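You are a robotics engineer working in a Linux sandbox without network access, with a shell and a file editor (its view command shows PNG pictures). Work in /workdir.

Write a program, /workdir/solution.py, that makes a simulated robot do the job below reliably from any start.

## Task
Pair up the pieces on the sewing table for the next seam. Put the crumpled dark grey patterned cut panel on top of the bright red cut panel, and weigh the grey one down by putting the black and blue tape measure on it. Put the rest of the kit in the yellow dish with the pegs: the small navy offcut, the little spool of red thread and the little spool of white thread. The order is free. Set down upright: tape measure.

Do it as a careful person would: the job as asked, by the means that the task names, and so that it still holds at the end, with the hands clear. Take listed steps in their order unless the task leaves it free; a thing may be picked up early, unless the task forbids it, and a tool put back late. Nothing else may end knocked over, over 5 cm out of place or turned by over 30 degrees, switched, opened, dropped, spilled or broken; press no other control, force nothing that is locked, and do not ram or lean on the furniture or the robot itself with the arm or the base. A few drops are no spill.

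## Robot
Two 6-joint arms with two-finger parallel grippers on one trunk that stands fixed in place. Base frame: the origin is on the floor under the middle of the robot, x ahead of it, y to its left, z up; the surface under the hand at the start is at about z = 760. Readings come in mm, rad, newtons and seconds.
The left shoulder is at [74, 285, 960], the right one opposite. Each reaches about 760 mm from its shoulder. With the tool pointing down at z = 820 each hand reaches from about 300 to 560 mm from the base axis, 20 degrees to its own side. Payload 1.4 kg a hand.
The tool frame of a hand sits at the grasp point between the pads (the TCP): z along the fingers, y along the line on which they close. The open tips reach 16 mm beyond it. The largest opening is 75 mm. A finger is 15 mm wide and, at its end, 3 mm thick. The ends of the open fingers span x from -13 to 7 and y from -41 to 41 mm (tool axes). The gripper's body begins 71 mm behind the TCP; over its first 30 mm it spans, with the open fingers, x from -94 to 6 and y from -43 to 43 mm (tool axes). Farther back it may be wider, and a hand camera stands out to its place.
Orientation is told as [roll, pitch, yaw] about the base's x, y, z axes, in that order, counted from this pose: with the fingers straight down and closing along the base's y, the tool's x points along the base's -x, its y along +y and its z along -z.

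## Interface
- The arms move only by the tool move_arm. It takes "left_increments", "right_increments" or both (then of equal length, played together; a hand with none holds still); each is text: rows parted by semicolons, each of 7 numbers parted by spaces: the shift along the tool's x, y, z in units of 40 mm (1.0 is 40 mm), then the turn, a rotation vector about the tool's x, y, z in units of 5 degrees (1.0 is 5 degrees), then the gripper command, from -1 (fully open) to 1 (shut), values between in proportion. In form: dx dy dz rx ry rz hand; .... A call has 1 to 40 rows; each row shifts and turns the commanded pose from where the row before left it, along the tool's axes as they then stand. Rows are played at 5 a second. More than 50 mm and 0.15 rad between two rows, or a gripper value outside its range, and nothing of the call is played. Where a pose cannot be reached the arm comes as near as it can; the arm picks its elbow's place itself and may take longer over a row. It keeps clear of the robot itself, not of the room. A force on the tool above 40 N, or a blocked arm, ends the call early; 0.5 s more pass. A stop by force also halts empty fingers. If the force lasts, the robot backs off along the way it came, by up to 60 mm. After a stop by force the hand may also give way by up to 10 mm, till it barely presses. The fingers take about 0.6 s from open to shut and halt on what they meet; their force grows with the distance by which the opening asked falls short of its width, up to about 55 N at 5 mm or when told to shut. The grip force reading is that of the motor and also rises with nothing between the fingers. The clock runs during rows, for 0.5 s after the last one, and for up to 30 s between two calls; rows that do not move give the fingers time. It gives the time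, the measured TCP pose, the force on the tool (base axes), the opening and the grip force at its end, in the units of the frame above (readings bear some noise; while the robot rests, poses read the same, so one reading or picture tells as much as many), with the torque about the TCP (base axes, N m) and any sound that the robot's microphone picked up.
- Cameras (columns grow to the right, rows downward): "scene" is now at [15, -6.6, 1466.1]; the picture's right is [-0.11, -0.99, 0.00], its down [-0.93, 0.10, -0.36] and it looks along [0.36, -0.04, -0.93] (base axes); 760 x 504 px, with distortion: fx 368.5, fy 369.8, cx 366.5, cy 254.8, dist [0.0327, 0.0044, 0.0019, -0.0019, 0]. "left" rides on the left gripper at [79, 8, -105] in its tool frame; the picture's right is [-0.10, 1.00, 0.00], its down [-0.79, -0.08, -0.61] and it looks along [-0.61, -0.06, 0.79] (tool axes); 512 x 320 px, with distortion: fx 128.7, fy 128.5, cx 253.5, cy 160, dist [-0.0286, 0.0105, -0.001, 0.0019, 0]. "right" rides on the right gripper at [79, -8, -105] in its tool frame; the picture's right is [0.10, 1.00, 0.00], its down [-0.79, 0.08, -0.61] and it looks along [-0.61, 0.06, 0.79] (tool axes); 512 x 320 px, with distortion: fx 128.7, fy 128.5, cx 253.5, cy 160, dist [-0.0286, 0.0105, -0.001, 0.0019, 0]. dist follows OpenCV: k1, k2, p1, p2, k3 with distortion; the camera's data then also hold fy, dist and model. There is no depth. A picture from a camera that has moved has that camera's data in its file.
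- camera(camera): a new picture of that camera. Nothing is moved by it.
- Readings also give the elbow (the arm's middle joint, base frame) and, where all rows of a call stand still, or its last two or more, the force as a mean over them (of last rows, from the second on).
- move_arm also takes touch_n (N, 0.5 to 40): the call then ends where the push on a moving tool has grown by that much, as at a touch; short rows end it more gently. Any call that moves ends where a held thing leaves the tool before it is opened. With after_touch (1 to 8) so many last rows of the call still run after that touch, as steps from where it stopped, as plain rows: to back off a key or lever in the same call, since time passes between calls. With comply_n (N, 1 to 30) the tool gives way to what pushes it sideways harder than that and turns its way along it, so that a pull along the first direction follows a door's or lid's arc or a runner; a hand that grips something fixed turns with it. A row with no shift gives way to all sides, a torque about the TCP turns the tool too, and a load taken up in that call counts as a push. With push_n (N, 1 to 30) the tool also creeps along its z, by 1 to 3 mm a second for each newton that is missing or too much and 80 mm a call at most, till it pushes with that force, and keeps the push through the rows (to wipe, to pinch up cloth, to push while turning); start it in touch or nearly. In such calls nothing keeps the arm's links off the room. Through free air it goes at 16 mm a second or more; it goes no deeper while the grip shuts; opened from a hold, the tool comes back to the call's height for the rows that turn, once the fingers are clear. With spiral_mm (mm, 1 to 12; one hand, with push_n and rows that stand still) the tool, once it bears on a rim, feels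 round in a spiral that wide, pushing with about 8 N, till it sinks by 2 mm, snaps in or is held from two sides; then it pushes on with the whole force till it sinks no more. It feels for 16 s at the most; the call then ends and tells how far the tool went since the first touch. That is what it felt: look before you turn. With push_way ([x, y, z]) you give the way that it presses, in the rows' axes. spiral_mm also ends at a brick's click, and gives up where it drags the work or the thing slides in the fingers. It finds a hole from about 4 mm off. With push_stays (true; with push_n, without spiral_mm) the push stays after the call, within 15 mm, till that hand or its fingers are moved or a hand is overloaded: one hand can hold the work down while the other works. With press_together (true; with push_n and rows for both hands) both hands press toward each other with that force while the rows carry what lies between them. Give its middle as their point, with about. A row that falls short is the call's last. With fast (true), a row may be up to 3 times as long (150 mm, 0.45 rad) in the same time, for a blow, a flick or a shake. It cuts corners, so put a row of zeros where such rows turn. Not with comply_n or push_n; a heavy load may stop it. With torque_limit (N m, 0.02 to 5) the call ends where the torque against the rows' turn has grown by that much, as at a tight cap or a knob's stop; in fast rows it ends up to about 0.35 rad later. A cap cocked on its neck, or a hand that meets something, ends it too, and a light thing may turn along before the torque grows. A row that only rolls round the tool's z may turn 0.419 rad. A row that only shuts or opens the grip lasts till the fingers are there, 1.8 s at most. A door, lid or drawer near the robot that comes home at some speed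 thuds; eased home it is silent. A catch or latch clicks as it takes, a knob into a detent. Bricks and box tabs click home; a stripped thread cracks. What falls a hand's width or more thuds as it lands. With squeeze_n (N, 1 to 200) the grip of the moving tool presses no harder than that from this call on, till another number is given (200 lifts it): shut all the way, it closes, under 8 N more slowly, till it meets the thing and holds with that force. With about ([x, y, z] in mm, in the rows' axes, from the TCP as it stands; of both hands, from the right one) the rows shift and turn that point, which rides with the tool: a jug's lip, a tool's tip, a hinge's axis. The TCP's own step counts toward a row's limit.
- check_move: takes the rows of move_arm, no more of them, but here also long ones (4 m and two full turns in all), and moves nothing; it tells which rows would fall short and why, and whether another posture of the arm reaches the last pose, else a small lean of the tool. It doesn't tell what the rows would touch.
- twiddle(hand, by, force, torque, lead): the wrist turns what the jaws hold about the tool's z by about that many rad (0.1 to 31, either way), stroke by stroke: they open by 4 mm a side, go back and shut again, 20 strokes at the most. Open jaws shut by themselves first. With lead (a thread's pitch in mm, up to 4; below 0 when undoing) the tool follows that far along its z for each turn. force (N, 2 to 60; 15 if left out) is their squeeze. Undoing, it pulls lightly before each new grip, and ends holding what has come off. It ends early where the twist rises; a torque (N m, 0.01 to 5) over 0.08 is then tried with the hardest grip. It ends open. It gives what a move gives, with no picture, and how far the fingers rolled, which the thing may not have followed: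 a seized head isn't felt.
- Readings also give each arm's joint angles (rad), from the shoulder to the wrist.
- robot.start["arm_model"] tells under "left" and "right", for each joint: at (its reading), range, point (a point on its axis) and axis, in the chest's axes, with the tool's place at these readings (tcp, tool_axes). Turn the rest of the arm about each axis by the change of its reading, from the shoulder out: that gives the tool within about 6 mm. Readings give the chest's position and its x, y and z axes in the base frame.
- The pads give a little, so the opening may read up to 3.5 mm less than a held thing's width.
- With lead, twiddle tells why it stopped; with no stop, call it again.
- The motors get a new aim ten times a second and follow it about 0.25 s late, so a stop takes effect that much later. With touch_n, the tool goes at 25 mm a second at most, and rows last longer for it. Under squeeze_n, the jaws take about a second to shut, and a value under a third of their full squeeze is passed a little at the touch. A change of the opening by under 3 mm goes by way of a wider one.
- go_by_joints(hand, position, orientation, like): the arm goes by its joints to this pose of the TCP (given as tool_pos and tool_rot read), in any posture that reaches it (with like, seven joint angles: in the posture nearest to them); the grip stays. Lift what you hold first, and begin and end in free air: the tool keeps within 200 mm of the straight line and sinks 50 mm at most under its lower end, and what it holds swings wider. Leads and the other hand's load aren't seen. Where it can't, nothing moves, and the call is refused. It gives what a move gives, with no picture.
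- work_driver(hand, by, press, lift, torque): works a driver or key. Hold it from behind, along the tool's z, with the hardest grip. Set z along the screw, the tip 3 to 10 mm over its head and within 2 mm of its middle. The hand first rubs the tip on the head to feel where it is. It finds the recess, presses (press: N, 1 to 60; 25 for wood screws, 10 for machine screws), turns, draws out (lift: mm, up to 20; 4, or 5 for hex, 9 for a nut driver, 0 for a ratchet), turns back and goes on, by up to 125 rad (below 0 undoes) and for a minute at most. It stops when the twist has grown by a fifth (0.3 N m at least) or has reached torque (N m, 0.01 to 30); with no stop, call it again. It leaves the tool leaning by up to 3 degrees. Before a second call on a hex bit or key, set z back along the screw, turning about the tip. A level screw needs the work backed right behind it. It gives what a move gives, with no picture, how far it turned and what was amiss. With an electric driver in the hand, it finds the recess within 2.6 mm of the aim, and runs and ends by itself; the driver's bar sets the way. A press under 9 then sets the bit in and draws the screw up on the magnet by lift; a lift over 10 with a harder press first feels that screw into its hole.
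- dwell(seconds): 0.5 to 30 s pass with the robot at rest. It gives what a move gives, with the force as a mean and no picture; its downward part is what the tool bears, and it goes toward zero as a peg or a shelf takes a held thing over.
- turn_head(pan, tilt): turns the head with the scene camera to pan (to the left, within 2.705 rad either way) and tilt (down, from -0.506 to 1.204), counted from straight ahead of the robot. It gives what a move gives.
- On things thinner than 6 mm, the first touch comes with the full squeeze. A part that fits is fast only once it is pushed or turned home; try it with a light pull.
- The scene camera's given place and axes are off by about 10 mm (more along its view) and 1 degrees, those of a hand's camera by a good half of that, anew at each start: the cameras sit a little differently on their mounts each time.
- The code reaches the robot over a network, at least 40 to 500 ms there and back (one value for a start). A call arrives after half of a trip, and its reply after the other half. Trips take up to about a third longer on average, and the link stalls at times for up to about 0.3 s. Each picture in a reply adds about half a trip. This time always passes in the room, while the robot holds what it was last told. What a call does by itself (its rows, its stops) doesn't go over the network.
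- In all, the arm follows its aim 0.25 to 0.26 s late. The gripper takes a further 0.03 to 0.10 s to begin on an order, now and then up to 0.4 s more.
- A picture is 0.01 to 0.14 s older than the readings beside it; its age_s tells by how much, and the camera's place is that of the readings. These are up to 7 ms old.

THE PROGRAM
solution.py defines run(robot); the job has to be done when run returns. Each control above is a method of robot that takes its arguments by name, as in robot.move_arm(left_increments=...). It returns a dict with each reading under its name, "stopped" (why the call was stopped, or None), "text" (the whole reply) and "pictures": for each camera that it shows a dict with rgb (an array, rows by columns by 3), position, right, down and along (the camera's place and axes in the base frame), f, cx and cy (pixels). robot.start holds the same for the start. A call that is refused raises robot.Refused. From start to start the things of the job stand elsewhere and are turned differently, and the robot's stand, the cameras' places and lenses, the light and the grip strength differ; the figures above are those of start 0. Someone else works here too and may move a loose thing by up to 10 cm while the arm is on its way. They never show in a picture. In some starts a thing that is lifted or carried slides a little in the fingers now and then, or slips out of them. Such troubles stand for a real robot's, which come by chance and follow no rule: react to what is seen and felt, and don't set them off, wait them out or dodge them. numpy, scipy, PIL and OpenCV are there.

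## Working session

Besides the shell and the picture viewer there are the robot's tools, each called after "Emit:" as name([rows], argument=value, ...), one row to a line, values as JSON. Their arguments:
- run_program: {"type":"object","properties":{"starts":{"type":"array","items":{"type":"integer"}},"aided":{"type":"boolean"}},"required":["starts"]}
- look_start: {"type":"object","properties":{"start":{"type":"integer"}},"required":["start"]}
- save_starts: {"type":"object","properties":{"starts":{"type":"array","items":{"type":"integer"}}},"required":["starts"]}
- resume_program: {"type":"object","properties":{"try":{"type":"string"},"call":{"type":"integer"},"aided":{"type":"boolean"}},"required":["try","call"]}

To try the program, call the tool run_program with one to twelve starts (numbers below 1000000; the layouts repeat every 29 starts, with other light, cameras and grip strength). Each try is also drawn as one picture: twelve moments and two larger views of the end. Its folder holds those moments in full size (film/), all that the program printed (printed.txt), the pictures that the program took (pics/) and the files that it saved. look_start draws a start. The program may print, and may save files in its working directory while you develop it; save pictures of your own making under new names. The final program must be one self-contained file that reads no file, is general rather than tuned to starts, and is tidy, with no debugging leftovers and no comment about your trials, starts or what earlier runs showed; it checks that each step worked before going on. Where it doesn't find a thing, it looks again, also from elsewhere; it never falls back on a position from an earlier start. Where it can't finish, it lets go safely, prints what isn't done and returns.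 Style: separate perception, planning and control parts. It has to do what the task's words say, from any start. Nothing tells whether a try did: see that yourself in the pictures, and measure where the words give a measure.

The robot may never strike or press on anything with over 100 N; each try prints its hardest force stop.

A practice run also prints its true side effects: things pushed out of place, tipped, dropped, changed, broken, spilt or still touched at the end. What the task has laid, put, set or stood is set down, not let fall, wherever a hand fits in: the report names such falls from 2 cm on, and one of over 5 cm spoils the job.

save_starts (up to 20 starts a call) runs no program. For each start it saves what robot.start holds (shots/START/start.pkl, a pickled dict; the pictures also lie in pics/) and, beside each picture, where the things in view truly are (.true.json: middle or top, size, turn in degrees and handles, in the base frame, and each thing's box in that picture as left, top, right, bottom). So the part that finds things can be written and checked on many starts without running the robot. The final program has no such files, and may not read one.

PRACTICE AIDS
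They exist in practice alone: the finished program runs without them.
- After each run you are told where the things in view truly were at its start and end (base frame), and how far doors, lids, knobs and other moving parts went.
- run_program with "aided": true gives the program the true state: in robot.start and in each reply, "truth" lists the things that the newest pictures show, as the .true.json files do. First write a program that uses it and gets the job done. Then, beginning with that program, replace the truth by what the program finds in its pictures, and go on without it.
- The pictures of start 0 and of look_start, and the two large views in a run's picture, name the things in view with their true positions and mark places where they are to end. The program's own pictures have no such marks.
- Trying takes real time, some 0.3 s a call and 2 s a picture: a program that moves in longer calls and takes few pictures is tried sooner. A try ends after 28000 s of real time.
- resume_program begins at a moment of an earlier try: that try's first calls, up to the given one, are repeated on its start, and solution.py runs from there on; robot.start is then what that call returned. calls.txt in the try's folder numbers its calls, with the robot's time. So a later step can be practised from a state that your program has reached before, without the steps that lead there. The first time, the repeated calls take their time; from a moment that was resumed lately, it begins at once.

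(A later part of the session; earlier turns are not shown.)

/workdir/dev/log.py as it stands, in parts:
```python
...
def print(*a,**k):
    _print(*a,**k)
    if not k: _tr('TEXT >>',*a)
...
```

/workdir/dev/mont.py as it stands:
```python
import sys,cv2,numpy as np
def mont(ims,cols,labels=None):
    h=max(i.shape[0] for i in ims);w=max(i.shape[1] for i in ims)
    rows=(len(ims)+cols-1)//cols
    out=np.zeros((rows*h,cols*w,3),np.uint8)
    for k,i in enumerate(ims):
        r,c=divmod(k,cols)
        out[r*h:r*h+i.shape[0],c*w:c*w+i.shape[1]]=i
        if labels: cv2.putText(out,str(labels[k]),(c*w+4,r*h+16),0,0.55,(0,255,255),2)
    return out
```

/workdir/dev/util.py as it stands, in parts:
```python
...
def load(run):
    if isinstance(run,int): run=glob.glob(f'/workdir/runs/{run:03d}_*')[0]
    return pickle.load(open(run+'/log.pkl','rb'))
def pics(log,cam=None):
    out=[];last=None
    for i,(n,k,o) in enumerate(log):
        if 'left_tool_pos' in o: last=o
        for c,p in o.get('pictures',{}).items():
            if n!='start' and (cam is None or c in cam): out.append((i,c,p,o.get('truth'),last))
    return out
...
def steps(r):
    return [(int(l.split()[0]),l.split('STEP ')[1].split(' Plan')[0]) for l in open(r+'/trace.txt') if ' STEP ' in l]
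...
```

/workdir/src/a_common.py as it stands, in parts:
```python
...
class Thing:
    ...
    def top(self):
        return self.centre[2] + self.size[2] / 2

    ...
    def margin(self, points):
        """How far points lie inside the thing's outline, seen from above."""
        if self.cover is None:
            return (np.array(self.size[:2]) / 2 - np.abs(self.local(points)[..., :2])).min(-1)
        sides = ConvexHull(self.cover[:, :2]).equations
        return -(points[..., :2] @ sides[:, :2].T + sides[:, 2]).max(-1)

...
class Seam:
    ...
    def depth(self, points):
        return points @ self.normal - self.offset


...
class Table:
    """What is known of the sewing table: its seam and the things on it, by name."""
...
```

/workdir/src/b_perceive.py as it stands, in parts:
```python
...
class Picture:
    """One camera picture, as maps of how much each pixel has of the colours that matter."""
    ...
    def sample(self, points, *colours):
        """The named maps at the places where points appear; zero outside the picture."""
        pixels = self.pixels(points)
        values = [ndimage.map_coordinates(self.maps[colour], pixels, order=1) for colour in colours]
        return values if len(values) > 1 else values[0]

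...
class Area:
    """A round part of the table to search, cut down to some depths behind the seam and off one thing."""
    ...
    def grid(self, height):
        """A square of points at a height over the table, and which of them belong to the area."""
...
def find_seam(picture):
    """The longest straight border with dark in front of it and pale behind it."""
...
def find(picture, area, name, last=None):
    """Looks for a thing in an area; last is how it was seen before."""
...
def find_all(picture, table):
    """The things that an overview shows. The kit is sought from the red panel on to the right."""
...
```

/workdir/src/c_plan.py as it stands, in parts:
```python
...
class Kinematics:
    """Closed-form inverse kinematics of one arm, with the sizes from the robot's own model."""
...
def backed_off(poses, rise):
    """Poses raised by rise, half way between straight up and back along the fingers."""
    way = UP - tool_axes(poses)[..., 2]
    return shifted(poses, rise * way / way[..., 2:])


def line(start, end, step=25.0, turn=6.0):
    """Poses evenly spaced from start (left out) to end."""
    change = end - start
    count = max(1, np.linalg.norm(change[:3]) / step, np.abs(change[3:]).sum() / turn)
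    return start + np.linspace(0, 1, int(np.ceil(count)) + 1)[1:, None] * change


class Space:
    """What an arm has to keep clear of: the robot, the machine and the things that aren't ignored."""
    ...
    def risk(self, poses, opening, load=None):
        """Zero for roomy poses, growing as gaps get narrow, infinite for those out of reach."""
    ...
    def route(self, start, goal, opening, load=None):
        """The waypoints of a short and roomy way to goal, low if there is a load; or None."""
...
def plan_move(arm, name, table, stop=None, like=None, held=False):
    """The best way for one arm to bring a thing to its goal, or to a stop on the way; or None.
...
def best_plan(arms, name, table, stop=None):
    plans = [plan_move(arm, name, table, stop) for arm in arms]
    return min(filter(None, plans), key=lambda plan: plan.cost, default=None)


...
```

```bash
cd /workdir && ls runs/018_start206 runs/018_start206/film | head -50; ls runs/018_start206/pics | wc -l; cat dev/util.py; cat dev/log.py; cat dev/t_top2.py
```

```text
runs/018_start206:
calls.txt
film
film.png
log.pkl
pics
printed.txt
solution.py
trace.txt

runs/018_start206/film:
00_0s.png
01_36s.png
02_72s.png
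03_96s.png
04_145s.png
05_216s.png
06_292s.png
07_366s.png
08_429s.png
09_491s.png
10_533s.png
11_569s.png
118
import sys,cv2,pickle,glob,json,numpy as np
sys.path.insert(0,'/workdir/dev');sys.path.insert(0,'/workdir')
from mont import mont
from scipy.spatial.transform import Rotation as Rot
np.set_printoptions(precision=1,suppress=True,linewidth=170)
def load(run):
    if isinstance(run,int): run=glob.glob(f'/workdir/runs/{run:03d}_*')[0]
    return pickle.load(open(run+'/log.pkl','rb'))
def pics(log,cam=None):
    out=[];last=None
    for i,(n,k,o) in enumerate(log):
        if 'left_tool_pos' in o: last=o
        for c,p in o.get('pictures',{}).items():
            if n!='start' and (cam is None or c in cam): out.append((i,c,p,o.get('truth'),last))
    return out
def bgr(p,s=1): 
    i=np.ascontiguousarray(p['rgb'][...,::-1])
    return cv2.resize(i,None,fx=s,fy=s,interpolation=cv2.INTER_CUBIC) if s!=1 else i
def proj(p,P):
    P=np.asarray(P,float);R=np.array([p['right'],p['down'],p['along']]);q=(P-p['position'])@R.T
    x=q[...,0]/q[...,2];y=q[...,1]/q[...,2];k1,k2,p1,p2,k3=p['dist'];r=x*x+y*y;d=1+k1*r+k2*r*r
    return np.stack([p['f']*(x*d+2*p1*x*y+p2*(r+2*x*x))+p['cx'],p['fy']*(y*d+p1*(r+2*y*y)+2*p2*x*y)+p['cy']],-1)
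def top(p,z=760,xr=(850,100),yr=(700,-750),res=1.):
    X,Y=np.meshgrid(np.arange(xr[0],xr[1],-res),np.arange(yr[0],yr[1],-res),indexing='ij')
    u=proj(p,np.stack([X,Y,X*0+z],-1)).astype(np.float32)
    return cv2.remap(bgr(p),u[...,0],u[...,1],cv2.INTER_CUBIC)
def overlay(p,truth,s=2):
    im=bgr(p,s)
    def pl(P,col=(0,255,0)):
        P=np.array(P,float)
        if (((P-p['position'])@p['along'])<20).any(): return
        u=(proj(p,P)+.5)*s-.5
        if np.abs(u).max()<5000: cv2.polylines(im,[np.int32(u*16)],True,col,1,cv2.LINE_AA,4)
    for t in truth:
        if 'own_corners' in t: pl(t['own_corners'])
        elif 'size' in t and t['tilt']<15:
            a,b,h=np.array(t['size'])/2;R=Rot.from_euler('z',t['yaw'],degrees=True).as_matrix()
            pts=[[a*np.cos(x),a*np.sin(x),h] for x in np.linspace(0,6.28,16)] if 'spool' in t['name'] else [[a,b,h],[-a,b,h],[-a,-b,h],[a,-b,h]]
            pl(np.array(pts)@R.T+t['centre'])
            if 'tape' in t['name'] or 'spool' in t['name']: pl((np.array(pts)*[1,1,-1])@R.T+t['centre'],(255,255,0))
    return im
def crop(p,c,half=(110,80),s=3):
    u=proj(p,c);x=int(np.clip(u[0]-half[0],0,p['rgb'].shape[1]-2*half[0]));y=int(np.clip(u[1]-half[1],0,p['rgb'].shape[0]-2*half[1]))
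    return cv2.resize(bgr(p)[y:y+2*half[1],x:x+2*half[0]],None,fx=s,fy=s,interpolation=cv2.INTER_CUBIC)
def sheet(run,c,sel=None,cols=4,name='a'):
    P=pics(load(run));
    if sel is not None: P=[P[i] for i in sel] if not isinstance(sel,slice) else P[sel]
    cv2.imwrite(f'/workdir/view/{name}.png',mont([crop(p,c,(95,80),2) if k=='scene' else cv2.resize(bgr(p)[:230,118:391],(380,320),interpolation=cv2.INTER_CUBIC) for i,k,p,*_ in P],cols,[x[0] for x in P]))
def surveys(pat='00[4578]_*'):
    for r in sorted(glob.glob('/workdir/runs/'+pat)):
        i,c,p,t,o=pics(load(r),['scene'])[0]
        yield r.split('/')[-1],p,t
def tagged(tag,pat='007_*'):
    for r in sorted(glob.glob('/workdir/runs/'+pat)):
        L=load(r)
        for i,c,p,t,o in pics(L):
            if L[i][1].get('tag','').startswith(tag): yield r.split('/')[-1],L[i][1].get('tag',''),c,p,t,o,pics(L,['scene'])[0][3]
def toolframe(o,h):
    return np.array(o[h+'_tool_pos']),Rot.from_euler('xyz',o[h+'_tool_rot']).as_matrix()@np.diag([-1.,1,-1])
def held(pat='01*',lo=20,hi=40):
    for r in sorted(glob.glob('/workdir/runs/'+pat)):
        L=load(r)
        for i,c,p,t,o in pics(L,['left','right']):
            if lo<o[c+'_gripper_width']<hi and o[c+'_gripper_force']>5:
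                P,R=toolframe(o,c)
                x=min([x for x in t if x['name'] in('thread spool','tape measure')],key=lambda x:np.linalg.norm(x['centre']-P))
                yield r.split('/')[-1],i,c,p,x,o
def steps(r):
    return [(int(l.split()[0]),l.split('STEP ')[1].split(' Plan')[0]) for l in open(r+'/trace.txt') if ' STEP ' in l]
def handviews(name,pat='0[01][90-9]_*'):
    import os
    for r in sorted(glob.glob('/workdir/runs/'+pat)):
        if not os.path.exists(r+'/trace.txt'): continue
        L=load(r);st=steps(r)
        for i,c,p,t,o in pics(L,['left','right']):
            b=[s for s in st if s[0]<i]
            if b and b[-1][1]==name and not any('scene' in L[k][2].get('pictures',{}) for k in range(b[-1][0]+1,i)): yield r.split('/')[-1],i,c,p,t,o


import pickle as _pickle, time as _time
np.set_printoptions(precision=1,suppress=True,linewidth=200)
def _tr(*a):
    with open('trace.txt','a') as f: print(len(LOG.log)-1,*a,file=f)
class _Log:
    def __init__(s,robot): s.r=robot; s.start=robot.start; s.log=[('start',{},robot.start)]
    def __getattr__(s,n):
        f=getattr(s.r,n)
        if n=='Refused': return f
        def g(**k):
            o=f(**k); s.log.append((n,k,o))
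            if n=='move_arm' and (o['stopped'] or any(w in o['text'] for w in('short by','leant','sound','thud','hear'))): _tr('TEXT',o['stopped'],'|',[l for l in o['text'].splitlines() if not l.startswith(('left_','right_','chest','head','clock'))])
            return o
        return g
    def save(s): _pickle.dump([(n,k,dict(o)) for n,k,o in s.log],open('log.pkl','wb'))
def _th(t): return '%s %s y%.0f q%.2f%s%s'%(t.name,t.centre,t.yaw,t.quality,'' if t.upright else ' LYING',' %.0fx%.0f'%t.size[:2] if t.cover is not None else '')
def _hook(c,n,after):
    f=getattr(c,n)
    def g(s,*a,**k):
        try: return f(s,*a,**k)
        finally: after(s,*a)
    setattr(c,n,g)
_hook(Arm,'play',lambda s,*a:_tr(' ',s.hand[0],s.command,(s.pose-s.command)[:3],s.reading('wrist_force'),s.width))
_hook(Scout,'survey',lambda s:(_tr('SURVEY',s.correction,'; '.join(map(_th,s.table.things.values()))),LOG.save()))
_hook(Scout,'sight',lambda s,a,n:_tr('SIGHT',_th(s.table.things[n])))
_hook(Transfer,'__init__',lambda s,*a:_tr('STEP',s.name,'Plan',s.plan.hand[0],s.plan.grasp.round(),s.plan.release.round(),'c%.0f'%s.plan.cost,'STOP' if s.plan.stop else ''))
_hook(Transfer,'note_seat',lambda s,*a:_tr('SEAT',s.plan.seat))
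_print=print
def print(*a,**k):
    _print(*a,**k)
    if not k: _tr('TEXT >>',*a)
_run=run
def run(robot):
    global LOG
    LOG=r=_Log(robot); t0=_time.time()
    try: _run(r)
    finally: r.save(); print('real',round(_time.time()-t0))
# head views: after the drape, after the tape, dish at the end
from dev.t2 import *
rows=[[],[],[]]
for r in sorted(glob.glob('runs/'+sys.argv[1])):
    L=load(r);st=steps(r);V=pics(L,['scene']);i0=[s[0] for s in st if s[1]=='tape measure'][0]
    a=[v for v in V if v[0]<=i0][-1];b=V[-1];P=S.Picture(V[0][2]);F=S.find_all(P,S.Table(S.find_seam(P),{}))
    for row,v,c,h in zip(rows,(a,b,b),(F[S.RED].centre,F[S.RED].centre,F[S.DISH].centre),(125,125,85)):
        im=cv2.resize(top(v[2],782,(c[0]+h,c[0]-h),(c[1]+h,c[1]-h),1.),(190,190));cv2.putText(im,r[14:],(2,184),0,.5,(255,255,255));row.append(im)
cv2.imwrite('view/a.png',np.vstack([np.hstack(r) for r in rows]))
```

```bash
cd /workdir && rm -f view/a.png && cat > dev/t4.py <<'E'
from dev.util import *
ims=[]
for r,idx in (('018_start206',(48,80,100,118,162)),('018_start210',(48,67,115))):
    L=load('runs/'+r)
    for i,c,p,t,o in pics(L,['scene']):
        if i in idx:
            im=top(p,770,(760,200),(380,-180),1.4); cv2.putText(im,f'{r[-3:]} {i}',(4,20),0,.6,(0,255,0),2); ims.append(im)
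cv2.imwrite('view/a.png',np.vstack([np.hstack(ims[:4]),np.hstack(ims[4:8])]))
E
python -m dev.t4; OMP_NUM_THREADS=1 python -m dev.rep '018_start206' '.' 48 100 | cut -c1-330; grep -v '^$' runs/018_start206/printed.txt | head -40 | cut -c1-200
```

```text
== runs/018_start206
48 TRUE navy o [348, -334, 784] tilt 0 yaw None
53 r [ 340 -332 890 0 15 0 ] [ 1 -2 3] [ 0 -0 2] 75.1
55 r [ 101 -536 975 -80 0 0 ] [ 0 3 -0] [-0 4 -1] 75.1
56 r [ 416 -508 890 -30 15 0 ] [-3 -1 1] [-6 4 -1] 75.1
58 r [ 101 -536 975 -80 0 0 ] [-0 1 -4 ] [-0 2 -2] 75.1
59 r [ 421 -258 890 0 15 0 ] [-3 -0 0] [-0 0 0] 75.1
61 r [ 101 -536 975 -80 0 0 ] [-1 2 -2] [ 1 -0 -0] 75.1
61 SURVEY [-3 -6 0 ] red panel [379 26 777 ] y13 q1.00 208x188; dish [ 340 -332 772] y90 q0.67; tape measure [ 475 -198 792] y90 q0.59; red spool [ 464 -317 781] y0 q1.08; white spool [ 531 -310 781] y0 q0.75; grey panel [623 140 773 ] y0 q1.00 160x74; navy offcut [ 365 -344 763 ] y27 q1.00 43x30
61 STEP grey panel Plan l [587 141 776 -0 40 0] [349 57 795 -45 15 0] c5
62 l [557 140 856 -0 40 0 ] [-3 1 2] [-3 1 -0] 42.0
63 SIGHT grey panel [644 125 773 ] y0 q1.00 178x86
64 l [577 129 826 -0 40 0 ] [-2 1 1 ] [-7 3 1] 42.0
65 SIGHT grey panel [641 119 773 ] y171 q1.00 193x85
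66 l [574 133 821 -8 40 0 ] [-0 -2 -3] [ 3 -1 1] 42.0
67 l [590 130 786 -8 40 0 ] [-3 -0 2] [-6 1 2] 42.0
68 l [594 131 783 -8 40 0 ] [-2 -1 3] [-5 1 0] 42.0
69 l [594 131 778 -8 40 0 ] [-0 -2 7] [-4 0 3 ] 42.0
70 l [594 131 770 -8 40 0 ] [ 3 -3 15] [-4 2 3 ] 42.0
70 SEAT [0 0 0]
71 l [594 131 770 -8 40 0 ] [ 6 -4 15 ] [-1 0 3] 2.3
72 l [507 153 941 -8 40 0 ] [-2 1 -7] [ 0 0 -2] 2.3
73 l [459 89 941 -24 29 0 ] [-1 2 2] [-6 4 -2] 2.3
74 l [459 89 941 -24 29 0 ] [-0 2 3] [-4 3 -1] 40.3
75 l [459 89 941 -24 29 0 ] [-1 1 3] [-2 1 -0] 0.0
76 l [456 90 951 -24 29 0 ] [-0 1 -2] [-2 2 -2] 0.0
77 l [456 90 951 -24 29 0 ] [-1 1 -1] [-2 1 -2] 42.6
77 TEXT >> Looking again: the grey panel is not between the fingers
78 l [101 536 975 80 0 0 ] [-0 -0 0] [-0 -5 -1] 42.6
80 TRUE grey c [482, 95, 773] tilt 0 yaw None
80 SURVEY [-3 -6 0 ] red panel [379 26 777 ] y13 q1.00 208x188; dish [ 341 -332 772] y90 q0.68; tape measure [ 475 -199 792] y88 q0.59; red spool [ 465 -317 781] y0 q1.09; white spool [ 531 -310 781] y0 q0.78; navy offcut [ 366 -344 763 ] y27 q1.00 43x30; grey panel [474 97 788 ] y161 q1.00 144x107
80 STEP grey panel Plan l [ 510 90 776 -139 0 0] [349 57 795 -45 15 0] c15
81 l [ 510 90 856 -139 0 0 ] [0 1 4] [-6 3 -0] 42.6
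82 SIGHT grey panel [499 87 788 ] y169 q1.00 140x112
83 l [ 528 84 826 -131 0 0 ] [1 0 5] [-10 7 0] 42.6
84 SIGHT grey panel [502 90 788 ] y170 q1.00 145x110
85 l [ 530 85 821 -129 0 0 ] [-1 0 3] [-2 0 -1 ] 42.6
86 l [ 530 85 786 -129 0 0 ] [ 2 -1 8] [-4 2 2] 42.6
87 l [ 527 86 778 -129 0 0 ] [ 1 -1 3] [ 3 -2 1] 42.3
88 l [ 528 86 782 -129 0 0 ] [ 0 -0 0 ] [-0 -0 0] 42.6
89 l [ 528 86 777 -129 0 0 ] [ 0 -1 4] [-1 0 1] 42.6
90 l [ 528 86 769 -129 0 0 ] [ 2 -2 11] [-2 1 3] 42.3
90 SEAT [0 0 0]
91 l [ 528 86 769 -129 0 0 ] [ 4 -2 11] [-3 2 3] 4.1
92 TEXT None | ['left hand out of reach, approached as far as the arm can: row 8 (row 8: joint 4 at its end (1 is at the shoulder); short by 19 mm and 0 rad)', "left joints
92 l [ 602 130 880 -130 -3 9] [0 0 0] [-12 5 -3] 4.1
93 TEXT None | ['left hand out of reach, approached as far as the arm can: row 15 (row 15: joint 4 at its end (1 is at the shoulder); short by 22 mm and 0.12 rad)', "left j
93 l [307 197 989 -38 -9 -1] [0 0 0] [ 5 -1 0] 2.9
94 l [307 197 786 -38 -9 -1] [-2 0 6] [-1 0 2] 2.9
95 l [309 197 780 -38 -9 -1] [-6 2 5] [-4 1 3] 2.9
96 l [313 195 780 -38 -9 -1] [-7 2 5] [-6 1 2] 2.9
97 l [313 195 780 -38 -9 -1] [-7 2 5] [-3 1 0] 41.8
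98 l [319 192 860 -38 -9 -1] [-7 2 -1] [-0 0 -2] 41.8
98 TEXT >> Looking again: the left arm fell short
99 l [101 536 975 80 0 0 ] [-9 -3 1] [ 0 -3 -1] 41.8
100 TRUE grey c [288, 172, 770] tilt 0 yaw None; red cu [378, 31, 769] tilt 0 yaw None
100 SURVEY [-3 -6 0 ] red panel [366 19 777 ] y102 q1.00 207x180; dish [ 340 -331 772] y90 q0.68; tape measure [ 474 -198 792] y88 q0.59; red spool [ 465 -317 781] y0 q1.08; white spool [ 531 -310 781] y0 q0.78; navy offcut [ 365 -344 763 ] y27 q1.00 43x30; grey panel [292 177 788 ] y39 q1.00 128x101
100 STEP grey panel Plan l [ 312 190 776 -141 5 0] [335 50 795 -45 15 0] c3
Looking again: the navy offcut is not between the fingers
Looking again: the grey panel is not between the fingers
Looking again: the left arm fell short
Looking again: the tape measure is not between the fingers
Looking again: the left arm has no free way
Looking again: the left arm has no free way
Looking again: the left arm has no free way
Looking again: the left arm has no free way
Looking again: the red spool is not between the fingers
Looking again: the white spool is not between the fingers
Not done: the tape measure is not on the grey panel.
real 1226
```

View /workdir/view/a.png

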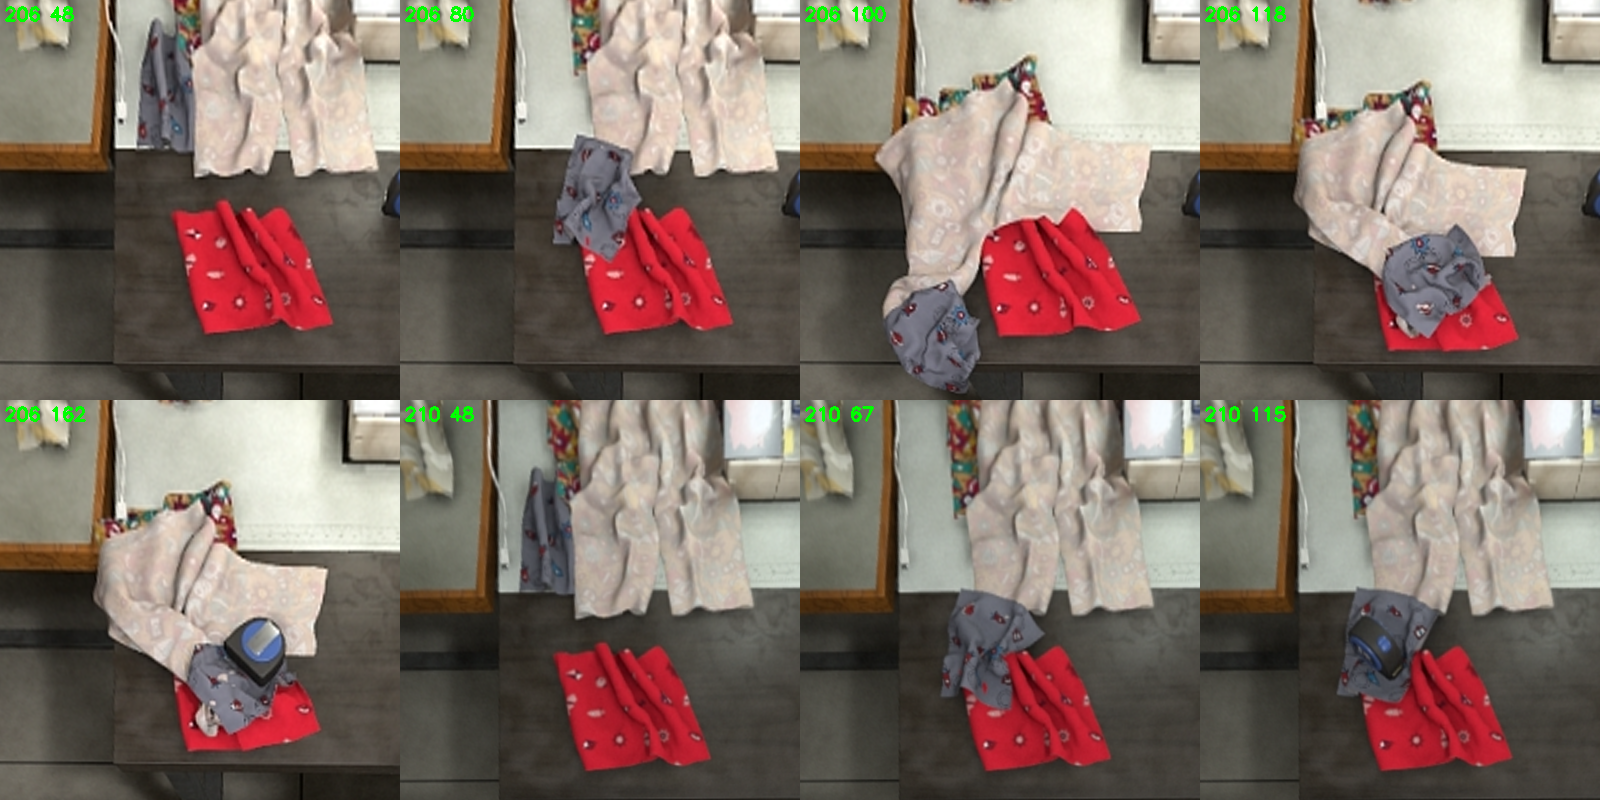

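```bash
cd /workdir && grep SURVEY runs/018_start210/trace.txt | cut -c1-520 | head -5; cat dev/t2.py | head -30; cat dev/S.py; cat dev/ed.py; OMP_NUM_THREADS=1 python -m dev.rep '018_start206' '.' 26 61 | cut -c1-200
```

```text
6 SURVEY [0. 0. 0.] red panel [328.7  60.9 777. ] y14 q1.00 197x183; dish [ 340.8 -455.5  772.5] y90 q0.69; navy offcut [ 291.  -152.6  763. ] y180 q1.00 68x54; tape measure [ 451.4 -245.1  792.5] y240 q0.63; red spool [ 475.3 -390.2  781.5] y0 q0.95; white spool [ 412.5 -654.4  781.5] y0 q1.14; grey panel [562.7 173.9 773. ] y180 q1.00 156x70
26 SURVEY [-6.6  4.3  0. ] red panel [322.1  65.3 777. ] y14 q1.00 197x183; dish [ 334.2 -451.1  772.5] y90 q0.69; tape measure [ 444.8 -241.1  792.5] y240 q0.63; red spool [ 468.6 -385.8  781.5] y0 q0.94; white spool [ 405.8 -650.   781.5] y0 q1.14; grey panel [556.3 178.4 773. ] y180 q1.00 156x72; navy offcut [ 300.7 -244.9  763. ] y72 q1.00 60x46
48 SURVEY [-8.6 12.6  0. ] red panel [320.1  73.5 777. ] y13 q1.00 197x183; dish [ 332.2 -442.9  772.5] y90 q0.70; tape measure [ 442.8 -232.5  792.5] y240 q0.63; red spool [ 466.8 -377.6  781.5] y0 q0.94; white spool [ 403.9 -641.4  781.5] y0 q1.14; grey panel [554.3 186.6 773. ] y180 q1.00 156x70; navy offcut [ 340.5 -452.4  763. ] y90 q1.00 48x46
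67 SURVEY [-8.6 12.6  0. ] red panel [320.1  73.5 777. ] y13 q1.00 197x183; dish [ 332.3 -443.5  772.5] y90 q0.69; tape measure [ 442.7 -232.5  792.5] y240 q0.63; red spool [ 466.8 -377.6  781.5] y0 q0.94; white spool [ 404.1 -642.2  781.5] y0 q1.14; navy offcut [ 340.7 -452.5  763. ] y90 q1.00 48x46; grey panel [403.  130.1 788. ] y155 q1.00 141x124
86 SURVEY [-8.8  9.7  0. ] red panel [319.9  70.6 777. ] y13 q1.00 197x183; dish [ 332.1 -446.   772.5] y90 q0.70; red spool [ 466.6 -380.3  781.5] y0 q0.94; white spool [ 404.  -645.1  781.5] y0 q1.14; navy offcut [ 340.4 -455.3  763. ] y90 q1.00 48x46; grey panel [402.7 127.1 788. ] y154 q1.00 142x125; tape measure [ 449.1 -261.6  792.5] y250 q0.62
# offline checks on logged runs with calibrated mounts
from dev.util import *
import dev.S as S,os,time
_m={}
def pose(o,h): return S.pose_of(*toolframe(o,h),0)
def mount(r,h):
    f='/workdir/view/mounts.pkl'
    if not _m and os.path.exists(f): _m.update(pickle.load(open(f,'rb')))
    if (r,h) not in _m:
        L=load('/workdir/runs/'+r);st=L[0][2];v=[(S.Picture(st['pictures'][h]),pose(st,h))]
        v+=[(S.Picture(p),pose(o,h)) for i,c,p,t,o in pics(L,[h]) if o[h+'_gripper_width']>74][:1]
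        _m[r,h]=S.camera_shift(v);pickle.dump(_m,open(f,'wb'))
    return _m[r,h]
def pic(r,c,p,o): return S.Picture(p,toolframe(o,c)[1]@mount(r,c))
def tru(t,n): return [x for x in t or [] if x['name']==n]
if __name__=='__main__':
  if 'tape' in sys.argv:
    for r,i,c,p,t,o in handviews('tape measure'):
        x=tru(t,'tape measure')
        if not x or o[c+'_gripper_width']<70 or (r[:3]=='010' and 40<i<140): continue
        x=x[0];t0=time.time();f=S.find_tape(pic(r,c,p,o),S.Area(np.array(x['centre'])+[7,5,0],135))
        print(r[9:],i,f and '%s y%.0f q%.2f%s'%((f.centre-x['centre'])[:2].round(),S.wrap(f.yaw-x['yaw']),f.quality,'' if f.upright else 'L'),end=' | ')
    print(time.time()-t0)
  if 'dish' in sys.argv:
    for r,i,c,p,x,o in held():
        d=tru(load('runs/'+r)[i][2]['truth'],'peg dish')
        if not d or x['name']!='thread spool': continue
        d=d[0];P=pic(r,c,p,o);f=S.find_dish(P,S.Area(np.array(d['centre']),135));A=S.level_axes(pose(o,c)[3])
        print(r[9:],i,'l%.0f q%.2f'%(pose(o,c)[4],f.quality),(A@(f.centre-d['centre'])).round(),round(S.wrap(f.yaw-d['yaw'],180)),end=' | ')
    print()
import glob as _g
for _f in sorted(_g.glob('/workdir/src/[a-e]_*.py')): exec(compile(open(_f).read(),_f,'exec'))
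def sub(path,a,b):
    s=open(path).read();assert s.count(a)==1,(s.count(a),a);open(path,'w').write(s.replace(a,b))
def between(path,a,b,new):
    s=open(path).read();i=s.index(a);j=s.index(b,i) if b else len(s);open(path,'w').write(s[:i]+new+s[j:])
A,B,C,D,E=['/workdir/src/'+n+'.py' for n in('a_common','b_perceive','c_plan','d_control','e_job')]
== runs/018_start206
26 TRUE navy o [343, -229, 761] tilt 0 yaw None
26 SURVEY [-3 -7 0 ] red panel [379 25 777 ] y13 q1.00 208x188; dish [ 339 -332 772] y90 q0.67; tape measure [ 474 -199 792] y90 q0.59; red spool [ 464 -318 781] y0 q1.08; white spool [ 530 -311 781] 
26 STEP navy offcut Plan r [ 338 -229 776 9 0 0] [ 339 -333 799 0 0 0] c2
27 r [ 338 -229 856 9 0 0 ] [-0 -1 1] [-0 -1 0 ] 42.6
28 SIGHT navy offcut [ 337 -228 763 ] y9 q1.00 69x55
29 r [ 337 -228 826 9 0 0 ] [ 1 -1 2] [ 0 -0 1 ] 42.6
30 SIGHT navy offcut [ 338 -228 763] y10 q1.00 69x55
31 r [ 338 -228 821 10 0 0 ] [ 2 -0 2] [-1 -0 0] 42.6
32 r [ 338 -228 786 10 0 0 ] [ 4 -0 3] [-0 0 2] 42.6
33 r [ 334 -227 783 10 0 0 ] [ 2 -1 2] [ 0 -0 2 ] 42.6
34 r [ 334 -227 778 10 0 0 ] [ 4 -1 3] [ 0 -0 1] 42.6
35 r [ 334 -227 773 10 0 0 ] [ 3 -1 3] [ 0 -1 2] 42.6
36 r [ 334 -227 768 10 0 0 ] [ 3 -1 8] [-1 -1 6] 42.6
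37 r [ 334 -227 760 10 0 0 ] [ 3 -1 16 ] [-1 0 12] 42.3
37 SEAT [0 0 0]
38 r [ 334 -227 760 10 0 0 ] [ 3 -1 16 ] [-0 -1 12] 2.0
39 r [ 338 -228 826 10 0 0 ] [-3 -2 -4] [ 1 -0 -2] 2.0
40 r [ 338 -332 831 0 0 0 ] [-1 0 -2 ] [-1 1 -1 ] 2.0
41 SIGHT dish [ 341 -331 771] y90 q0.80
42 r [ 341 -331 830 -0 0 0 ] [-2 -0 -0] [-2 0 -0] 2.0
43 r [ 341 -331 798 -0 0 0 ] [ 2 -0 3] [-0 -0 2] 2.0
44 r [ 339 -330 795 -0 0 0 ] [ 2 -1 2] [ 0 -0 1] 2.0
45 r [ 339 -330 795 -0 0 0 ] [ 2 -0 2] [-0 0 1] 35.1
46 r [ 339 -330 875 -0 0 0 ] [-2 -0 -4] [-0 0 -0] 35.1
47 r [ 101 -536 975 -80 0 0 ] [-0 1 -0] [-0 3 -1] 35.1
48 TRUE navy o [348, -334, 784] tilt 0 yaw None
53 r [ 340 -332 890 0 15 0 ] [ 1 -2 3] [ 0 -0 2] 75.1
55 r [ 101 -536 975 -80 0 0 ] [ 0 3 -0] [-0 4 -1] 75.1
56 r [ 416 -508 890 -30 15 0 ] [-3 -1 1] [-6 4 -1] 75.1
58 r [ 101 -536 975 -80 0 0 ] [-0 1 -4 ] [-0 2 -2] 75.1
59 r [ 421 -258 890 0 15 0 ] [-3 -0 0] [-0 0 0] 75.1
61 r [ 101 -536 975 -80 0 0 ] [-1 2 -2] [ 1 -0 -0] 75.1
61 SURVEY [-3 -6 0 ] red panel [379 26 777 ] y13 q1.00 208x188; dish [ 340 -332 772] y90 q0.67; tape measure [ 475 -198 792] y90 q0.59; red spool [ 464 -317 781] y0 q1.08; white spool [ 531 -310 781] 
61 STEP grey panel Plan l [587 141 776 -0 40 0] [349 57 795 -45 15 0] c5
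```

```bash
cd /workdir && rm -f view/a.png && cat > dev/t4.py <<'E'
from dev.t2 import *
ims=[]
L=load('runs/018_start206')
for i,c,p,t,o in pics(L):
    if 47<=i<=61:
        im=cv2.resize(top(p,780,(440,240),(-230,-430),1),(300,300)); cv2.putText(im,f'{c} {i}',(4,20),0,.6,(0,255,0),2); 
        P=S.Picture(p); q=dict(p); q['rgb']=np.repeat((P.maps['navy']*255).astype(np.uint8)[...,None],3,2)
        ims.append(np.vstack([im,cv2.resize(top(q,780,(440,240),(-230,-430),1),(300,300))]))
cv2.imwrite('view/a.png',np.hstack(ims))
E
OMP_NUM_THREADS=1 python -m dev.t4; cat dev/t3.py
```

```text
# replay all head-camera surveys of logged runs; print only disagreements with truth
from dev.t2 import *
from dataclasses import replace
from multiprocessing import Pool
def one(r):
    L=load(r);T=None;out=[];n=0;t0=time.time();sp=None;last={}
    for i,c,p,t,o in pics(L,['scene']):
        P=S.Picture(p);T=T or S.Table(S.find_seam(P),{})
        if len(tru(t,'thread spool'))==2:
            for k,x in zip(S.THREADS,tru(t,'thread spool')):
                if x['centre'][2]>786: T.things.pop(k,0)
        F=S.find_all(P,T);n+=1
        for k,nm in ((S.TAPE,'tape measure'),(S.DISH,'peg dish'),(S.GREY,'grey cut panel'),(S.RED,'red cut panel'),(S.OFFCUT,'navy offcut')):
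            if tru(t,nm): last[k]=tru(t,nm)[0]
        if len(tru(t,'thread spool'))==2: last.update(zip(S.THREADS,tru(t,'thread spool')))
        off=F[S.DISH].centre-last[S.DISH]['centre'] if S.DISH in F else 0
        for k,x in last.items():
            if k not in F:
                if k!=S.OFFCUT or x['centre'][2]<768: out.append('%d no %s'%(i,k[:7]))
            else:
                e=(F[k].centre-x['centre']-off)[:2]
                if np.linalg.norm(e)>(40 if k in(S.RED,S.GREY) else 18) or F[k].upright!=(x.get('tilt',0)<45): out.append('%d %s %s q%.2f %s'%(i,k[:7],e.round(),F[k].quality,'U' if F[k].upright else 'L'))
        if S.RED in T.things: F.pop(S.RED,0)
        T.things.update(F)
    return '%s n=%d %.0fs: '%(r[5:],n,(time.time()-t0)/n)+'; '.join(out[:14])
if __name__=='__main__':
    cv2.setNumThreads(1)
    for l in Pool(2).imap(one,sorted(glob.glob('runs/'+sys.argv[1]))): print(l)
```

View /workdir/view/a.png

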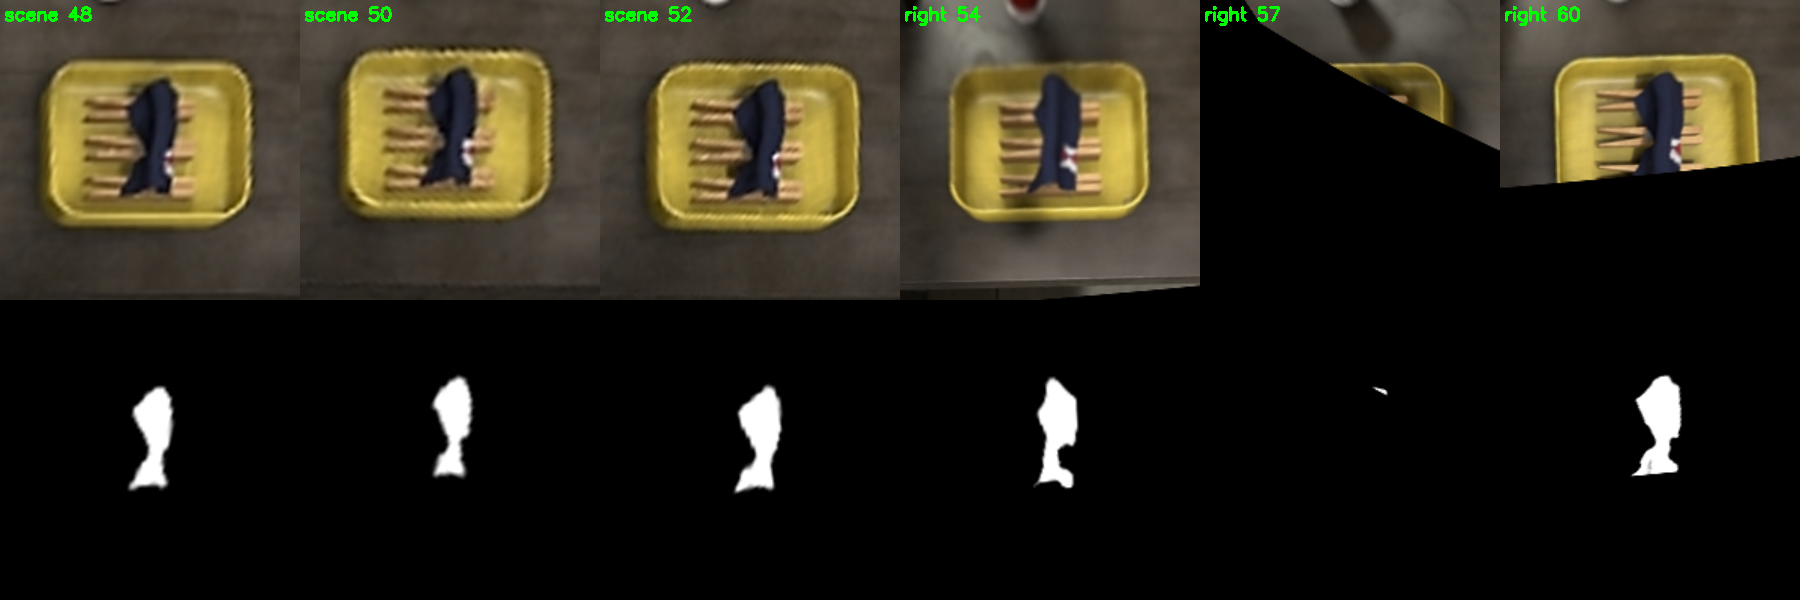

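```bash
cd /workdir && OMP_NUM_THREADS=1 python -m dev.rep '018_start206' '.' 146 167 | cut -c1-200; cat > dev/t5.py <<'E'
# grey-on-red measures right after the drape; shorts' overhang
from dev.t2 import *
from multiprocessing import Pool
def one(r):
    L=load(r);st=steps(r);V=pics(L,['scene'])
    i0=[s[0] for s in st if s[1]=='tape measure']
    if not i0: return r
    P=S.Picture(V[0][2]);seam=S.find_seam(P);red=S.find(P,S.Area(seam.normal*seam.offset,750,seam),S.RED)
    v=[v for v in V if v[0]<=i0[0]][-1]
    g=S.find(S.Picture(v[2]),S.Area(red.centre+110*seam.normal,290,seam),S.GREY)
    g0=S.find(P,S.Area(red.centre+110*seam.normal,290,seam),S.GREY)
    if g is None: return r+' none'
    tg,tr=tru(v[3],'grey cut panel'),tru(v[3],'red cut panel')
    pts,ins=S.Area(g0.centre-100*np.cross(S.UP,seam.normal)-80*seam.normal,90).grid(0)
    li,rd=P.sample(pts,'light','red');pale=ins&(li>4.9)&(red.margin(pts)<-5)
    return '%s share %.2f d %.0f margin %.0f trued %s overhang %.0f g0 %.0f'%(r[5:],(red.margin(g.cover)>-8).mean(),np.linalg.norm((g.centre-red.centre)[:2]),red.margin(g.centre),tg and tr and np.linalg.norm(np.subtract(tg[0]['centre'],tr[0]['centre'])[:2]).round(),np.percentile(seam.depth(pts[pale]),0.5),seam.depth(g0.cover).min())
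if __name__=='__main__':
    cv2.setNumThreads(1)
    for l in Pool(2).imap(one,sorted(glob.glob('runs/01[125678]*'))): print(l)
E
OMP_NUM_THREADS=1 python -m dev.t5
```

```text
== runs/018_start206
146 r [ 490 -220 844 91 10 0 ] [ -7 -0 -15] [-4 0 -4] 31.6
147 SEAT [-2 -0 3]
148 r [432 -99 851 70 10 0 ] [ -6 -3 -15 ] [-2 -0 -4] 31.6
149 SEAT [-2 -0 3]
150 r [362 48 866 45 10 0 ] [-2 -3 -5 ] [-6 -8 -3] 31.6
151 SEAT [-2 -0 -1]
152 r [362 48 871 45 10 0 ] [-2 -3 -6] [-4 -4 -4] 31.6
153 r [362 48 827 45 10 0 ] [-0 -2 0] [-4 -3 -0] 31.6
154 r [362 48 821 45 10 0 ] [-0 -0 2 ] [-0 -0 0 ] 31.6
155 r [362 48 815 45 10 0 ] [-0 -0 2] [0 0 1] 31.6
156 r [362 48 809 45 10 0 ] [0 0 5] [-0 -0 1] 31.6
157 r [362 48 803 45 10 0 ] [1 0 7] [-0 0 2] 31.6
158 r [362 48 797 45 10 0 ] [ 2 0 12] [3 4 2] 31.6
159 r [362 48 797 45 10 0 ] [ 1 0 13] [-0 -0 0] 59.7
160 r [357 43 877 45 10 0 ] [ 0 -2 -9] [ 1 2 -1] 59.7
161 r [ 101 -536 975 -80 0 0 ] [-0 3 0] [-1 4 -3] 59.7
162 TRUE grey c [371, 34, 780] tilt 0 yaw None; tape m [405, 9, 780] tilt 91 yaw 47.0
162 SURVEY [-4 -8 0 ] red panel [364 17 777 ] y102 q1.00 207x180; dish [ 338 -333 772] y90 q0.68; red spool [ 463 -319 781] y0 q1.08; white spool [ 529 -311 781] y0 q0.77; navy offcut [ 365 -344 763 ]
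162 STEP tape measure Plan l [406 10 780 46 -35 0] [362 44 800 -45 50 0] c14
163 l [423 27 860 46 -35 0 ] [0 4 4] [-11 3 0 ] 75.1
164 SIGHT tape measure [405 1 781] y319 q0.52 LYING
165 l [423 27 860 46 -35 0 ] [0 3 4] [-5 2 0] 75.1
165 TEXT >> Looking again: the left arm has no free way
166 l [101 536 975 80 0 0 ] [-8 -3 1] [ 0 -0 -1] 75.1
167 SURVEY [ -4 -11 0 ] red panel [365 14 777 ] y102 q1.00 207x180; dish [ 339 -336 772] y90 q0.68; red spool [ 464 -322 781] y0 q1.08; white spool [ 530 -315 781] y0 q0.78; navy offcut [ 365 -344 763
167 STEP tape measure Plan l [407 6 780 46 -35 0] [363 41 800 -45 50 0] c14
011_start10 share 1.00 d 19 margin 67 trued 5.0 overhang -36 g0 -11
011_start13 share 1.00 d 11 margin 74 trued 14.0 overhang -37 g0 -11
011_start22 share 1.00 d 30 margin 59 trued 22.0 overhang -36 g0 -11
011_start25 share 1.00 d 7 margin 80 trued 4.0 overhang -37 g0 -12
011_start5 share 1.00 d 6 margin 81 trued 14.0 overhang -37 g0 -10
011_start9 share 1.00 d 9 margin 78 trued 8.0 overhang -35 g0 -11
012_start17 share 1.00 d 16 margin 39 trued 47.0 overhang -31 g0 -6
012_start21 share 1.00 d 20 margin 31 trued 58.0 overhang -33 g0 -7
012_start25 share 1.00 d 21 margin 67 trued 21.0 overhang -37 g0 -12
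012_start9 share 1.00 d 13 margin 76 trued 5.0 overhang -35 g0 -11
015_start12 share 1.00 d 19 margin 53 trued 4.0 overhang -38 g0 -11
015_start25 share 1.00 d 19 margin 68 trued 7.0 overhang -37 g0 -10
016_start14 share 1.00 d 16 margin 71 trued 17.0 overhang -36 g0 -11
016_start16 share 1.00 d 12 margin 78 trued 11.0 overhang -35 g0 -11
017_start127 share 1.00 d 26 margin 63 trued 20.0 overhang -35 g0 -12
017_start131 share 1.00 d 18 margin 70 trued 7.0 overhang -38 g0 -12
017_start134 share 0.99 d 9 margin 77 trued 5.0 overhang -36 g0 -11
017_start135 share 0.98 d 29 margin 61 trued 21.0 overhang -36 g0 -13
017_start136 share 1.00 d 27 margin 75 trued 13.0 overhang -37 g0 -11
017_start139 share 0.98 d 41 margin 48 trued 23.0 overhang -37 g0 -11
017_start140 share 1.00 d 16 margin 81 trued 9.0 overhang -39 g0 -11
017_start142 share 1.00 d 15 margin 72 trued 16.0 overhang -34 g0 -12
017_start143 share 0.99 d 19 margin 68 trued 8.0 overhang -36 g0 -11
017_start144 share 1.00 d 13 margin 59 trued 3.0 overhang -35 g0 -9
018_start206 share 1.00 d 28 margin 63 trued 15.0 overhang -37 g0 -9
018_start210 share 0.58 d 100 margin 7 trued 100.0 overhang -36 g0 -11
```

```bash
cd /workdir && cat > dev/t6.py <<'E'
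from dev.t2 import *
r='018_start206';L=load('runs/'+r)
V=pics(L,['scene']);P=S.Picture(V[0][2],np.array([-4,-8,0]));T=S.Table(S.find_seam(P),{});T.things=S.find_all(P,T)
v=[v for v in V if v[0]==162][0];F=S.find_all(S.Picture(v[2],np.array([-4,-8,0])),T);F.pop(S.RED);T.things.update(F)
K={h:S.Kinematics(L[0][2],h) for h in S.SIDE}
pl=S.best_plan(K.values(),S.TAPE,T);print(pl,T.things[S.TAPE])
print(S.plan_move(K['right'],S.TAPE,T))
T.things[S.TAPE].centre=np.array([405,1,781.]);T.things[S.TAPE].yaw=319
p2=S.plan_move(K['left'],S.TAPE,T,None,pl);print(p2)
sp=S.Space(K['left'],T);a=np.array([423,27,860,46,-35,0.]);b=S.backed_off(p2.grasp,50)
print(sp.risk(np.array([a,b]),75),sp.risk(S.line(a,b,15),75),sp.route(a,b,75))
E
OMP_NUM_THREADS=1 python -m dev.t6
```

```text
Plan(hand='left', grasp=array([407. ,   9.5, 780.5,  46.4, -35. ,   0. ]), release=array([345.8,  53.1, 799.5, -60. ,  50. ,   0. ]), seat=array([-3.,  0., -3.]), cost=np.float64(14.424124325047321), stop=None) Thing(name='tape measure', centre=array([404.9,   7.4, 777.5]), size=(76.0, 65.0, 35.0), yaw=np.float64(496.4), upright=False, floor=0.0, quality=np.float64(0.5137292658870716), cover=None, seen_close=False)
None
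Plan(hand='left', grasp=array([ 403. ,   -1.3,  784. , -131. ,  -35. ,    0. ]), release=array([345.8,  53.1, 799.5, -60. ,  50. ,   0. ]), seat=array([-3.,  0., -3.]), cost=np.float64(55.179489048442015), stop=None)
[  1.6 103.5] [  inf   inf   inf   inf   inf   inf   inf   inf   inf   inf   inf   inf   inf   inf   inf   inf   inf   inf   inf   inf   inf   inf   inf   inf   inf   inf   inf   inf
   9.6 103.5] None
```

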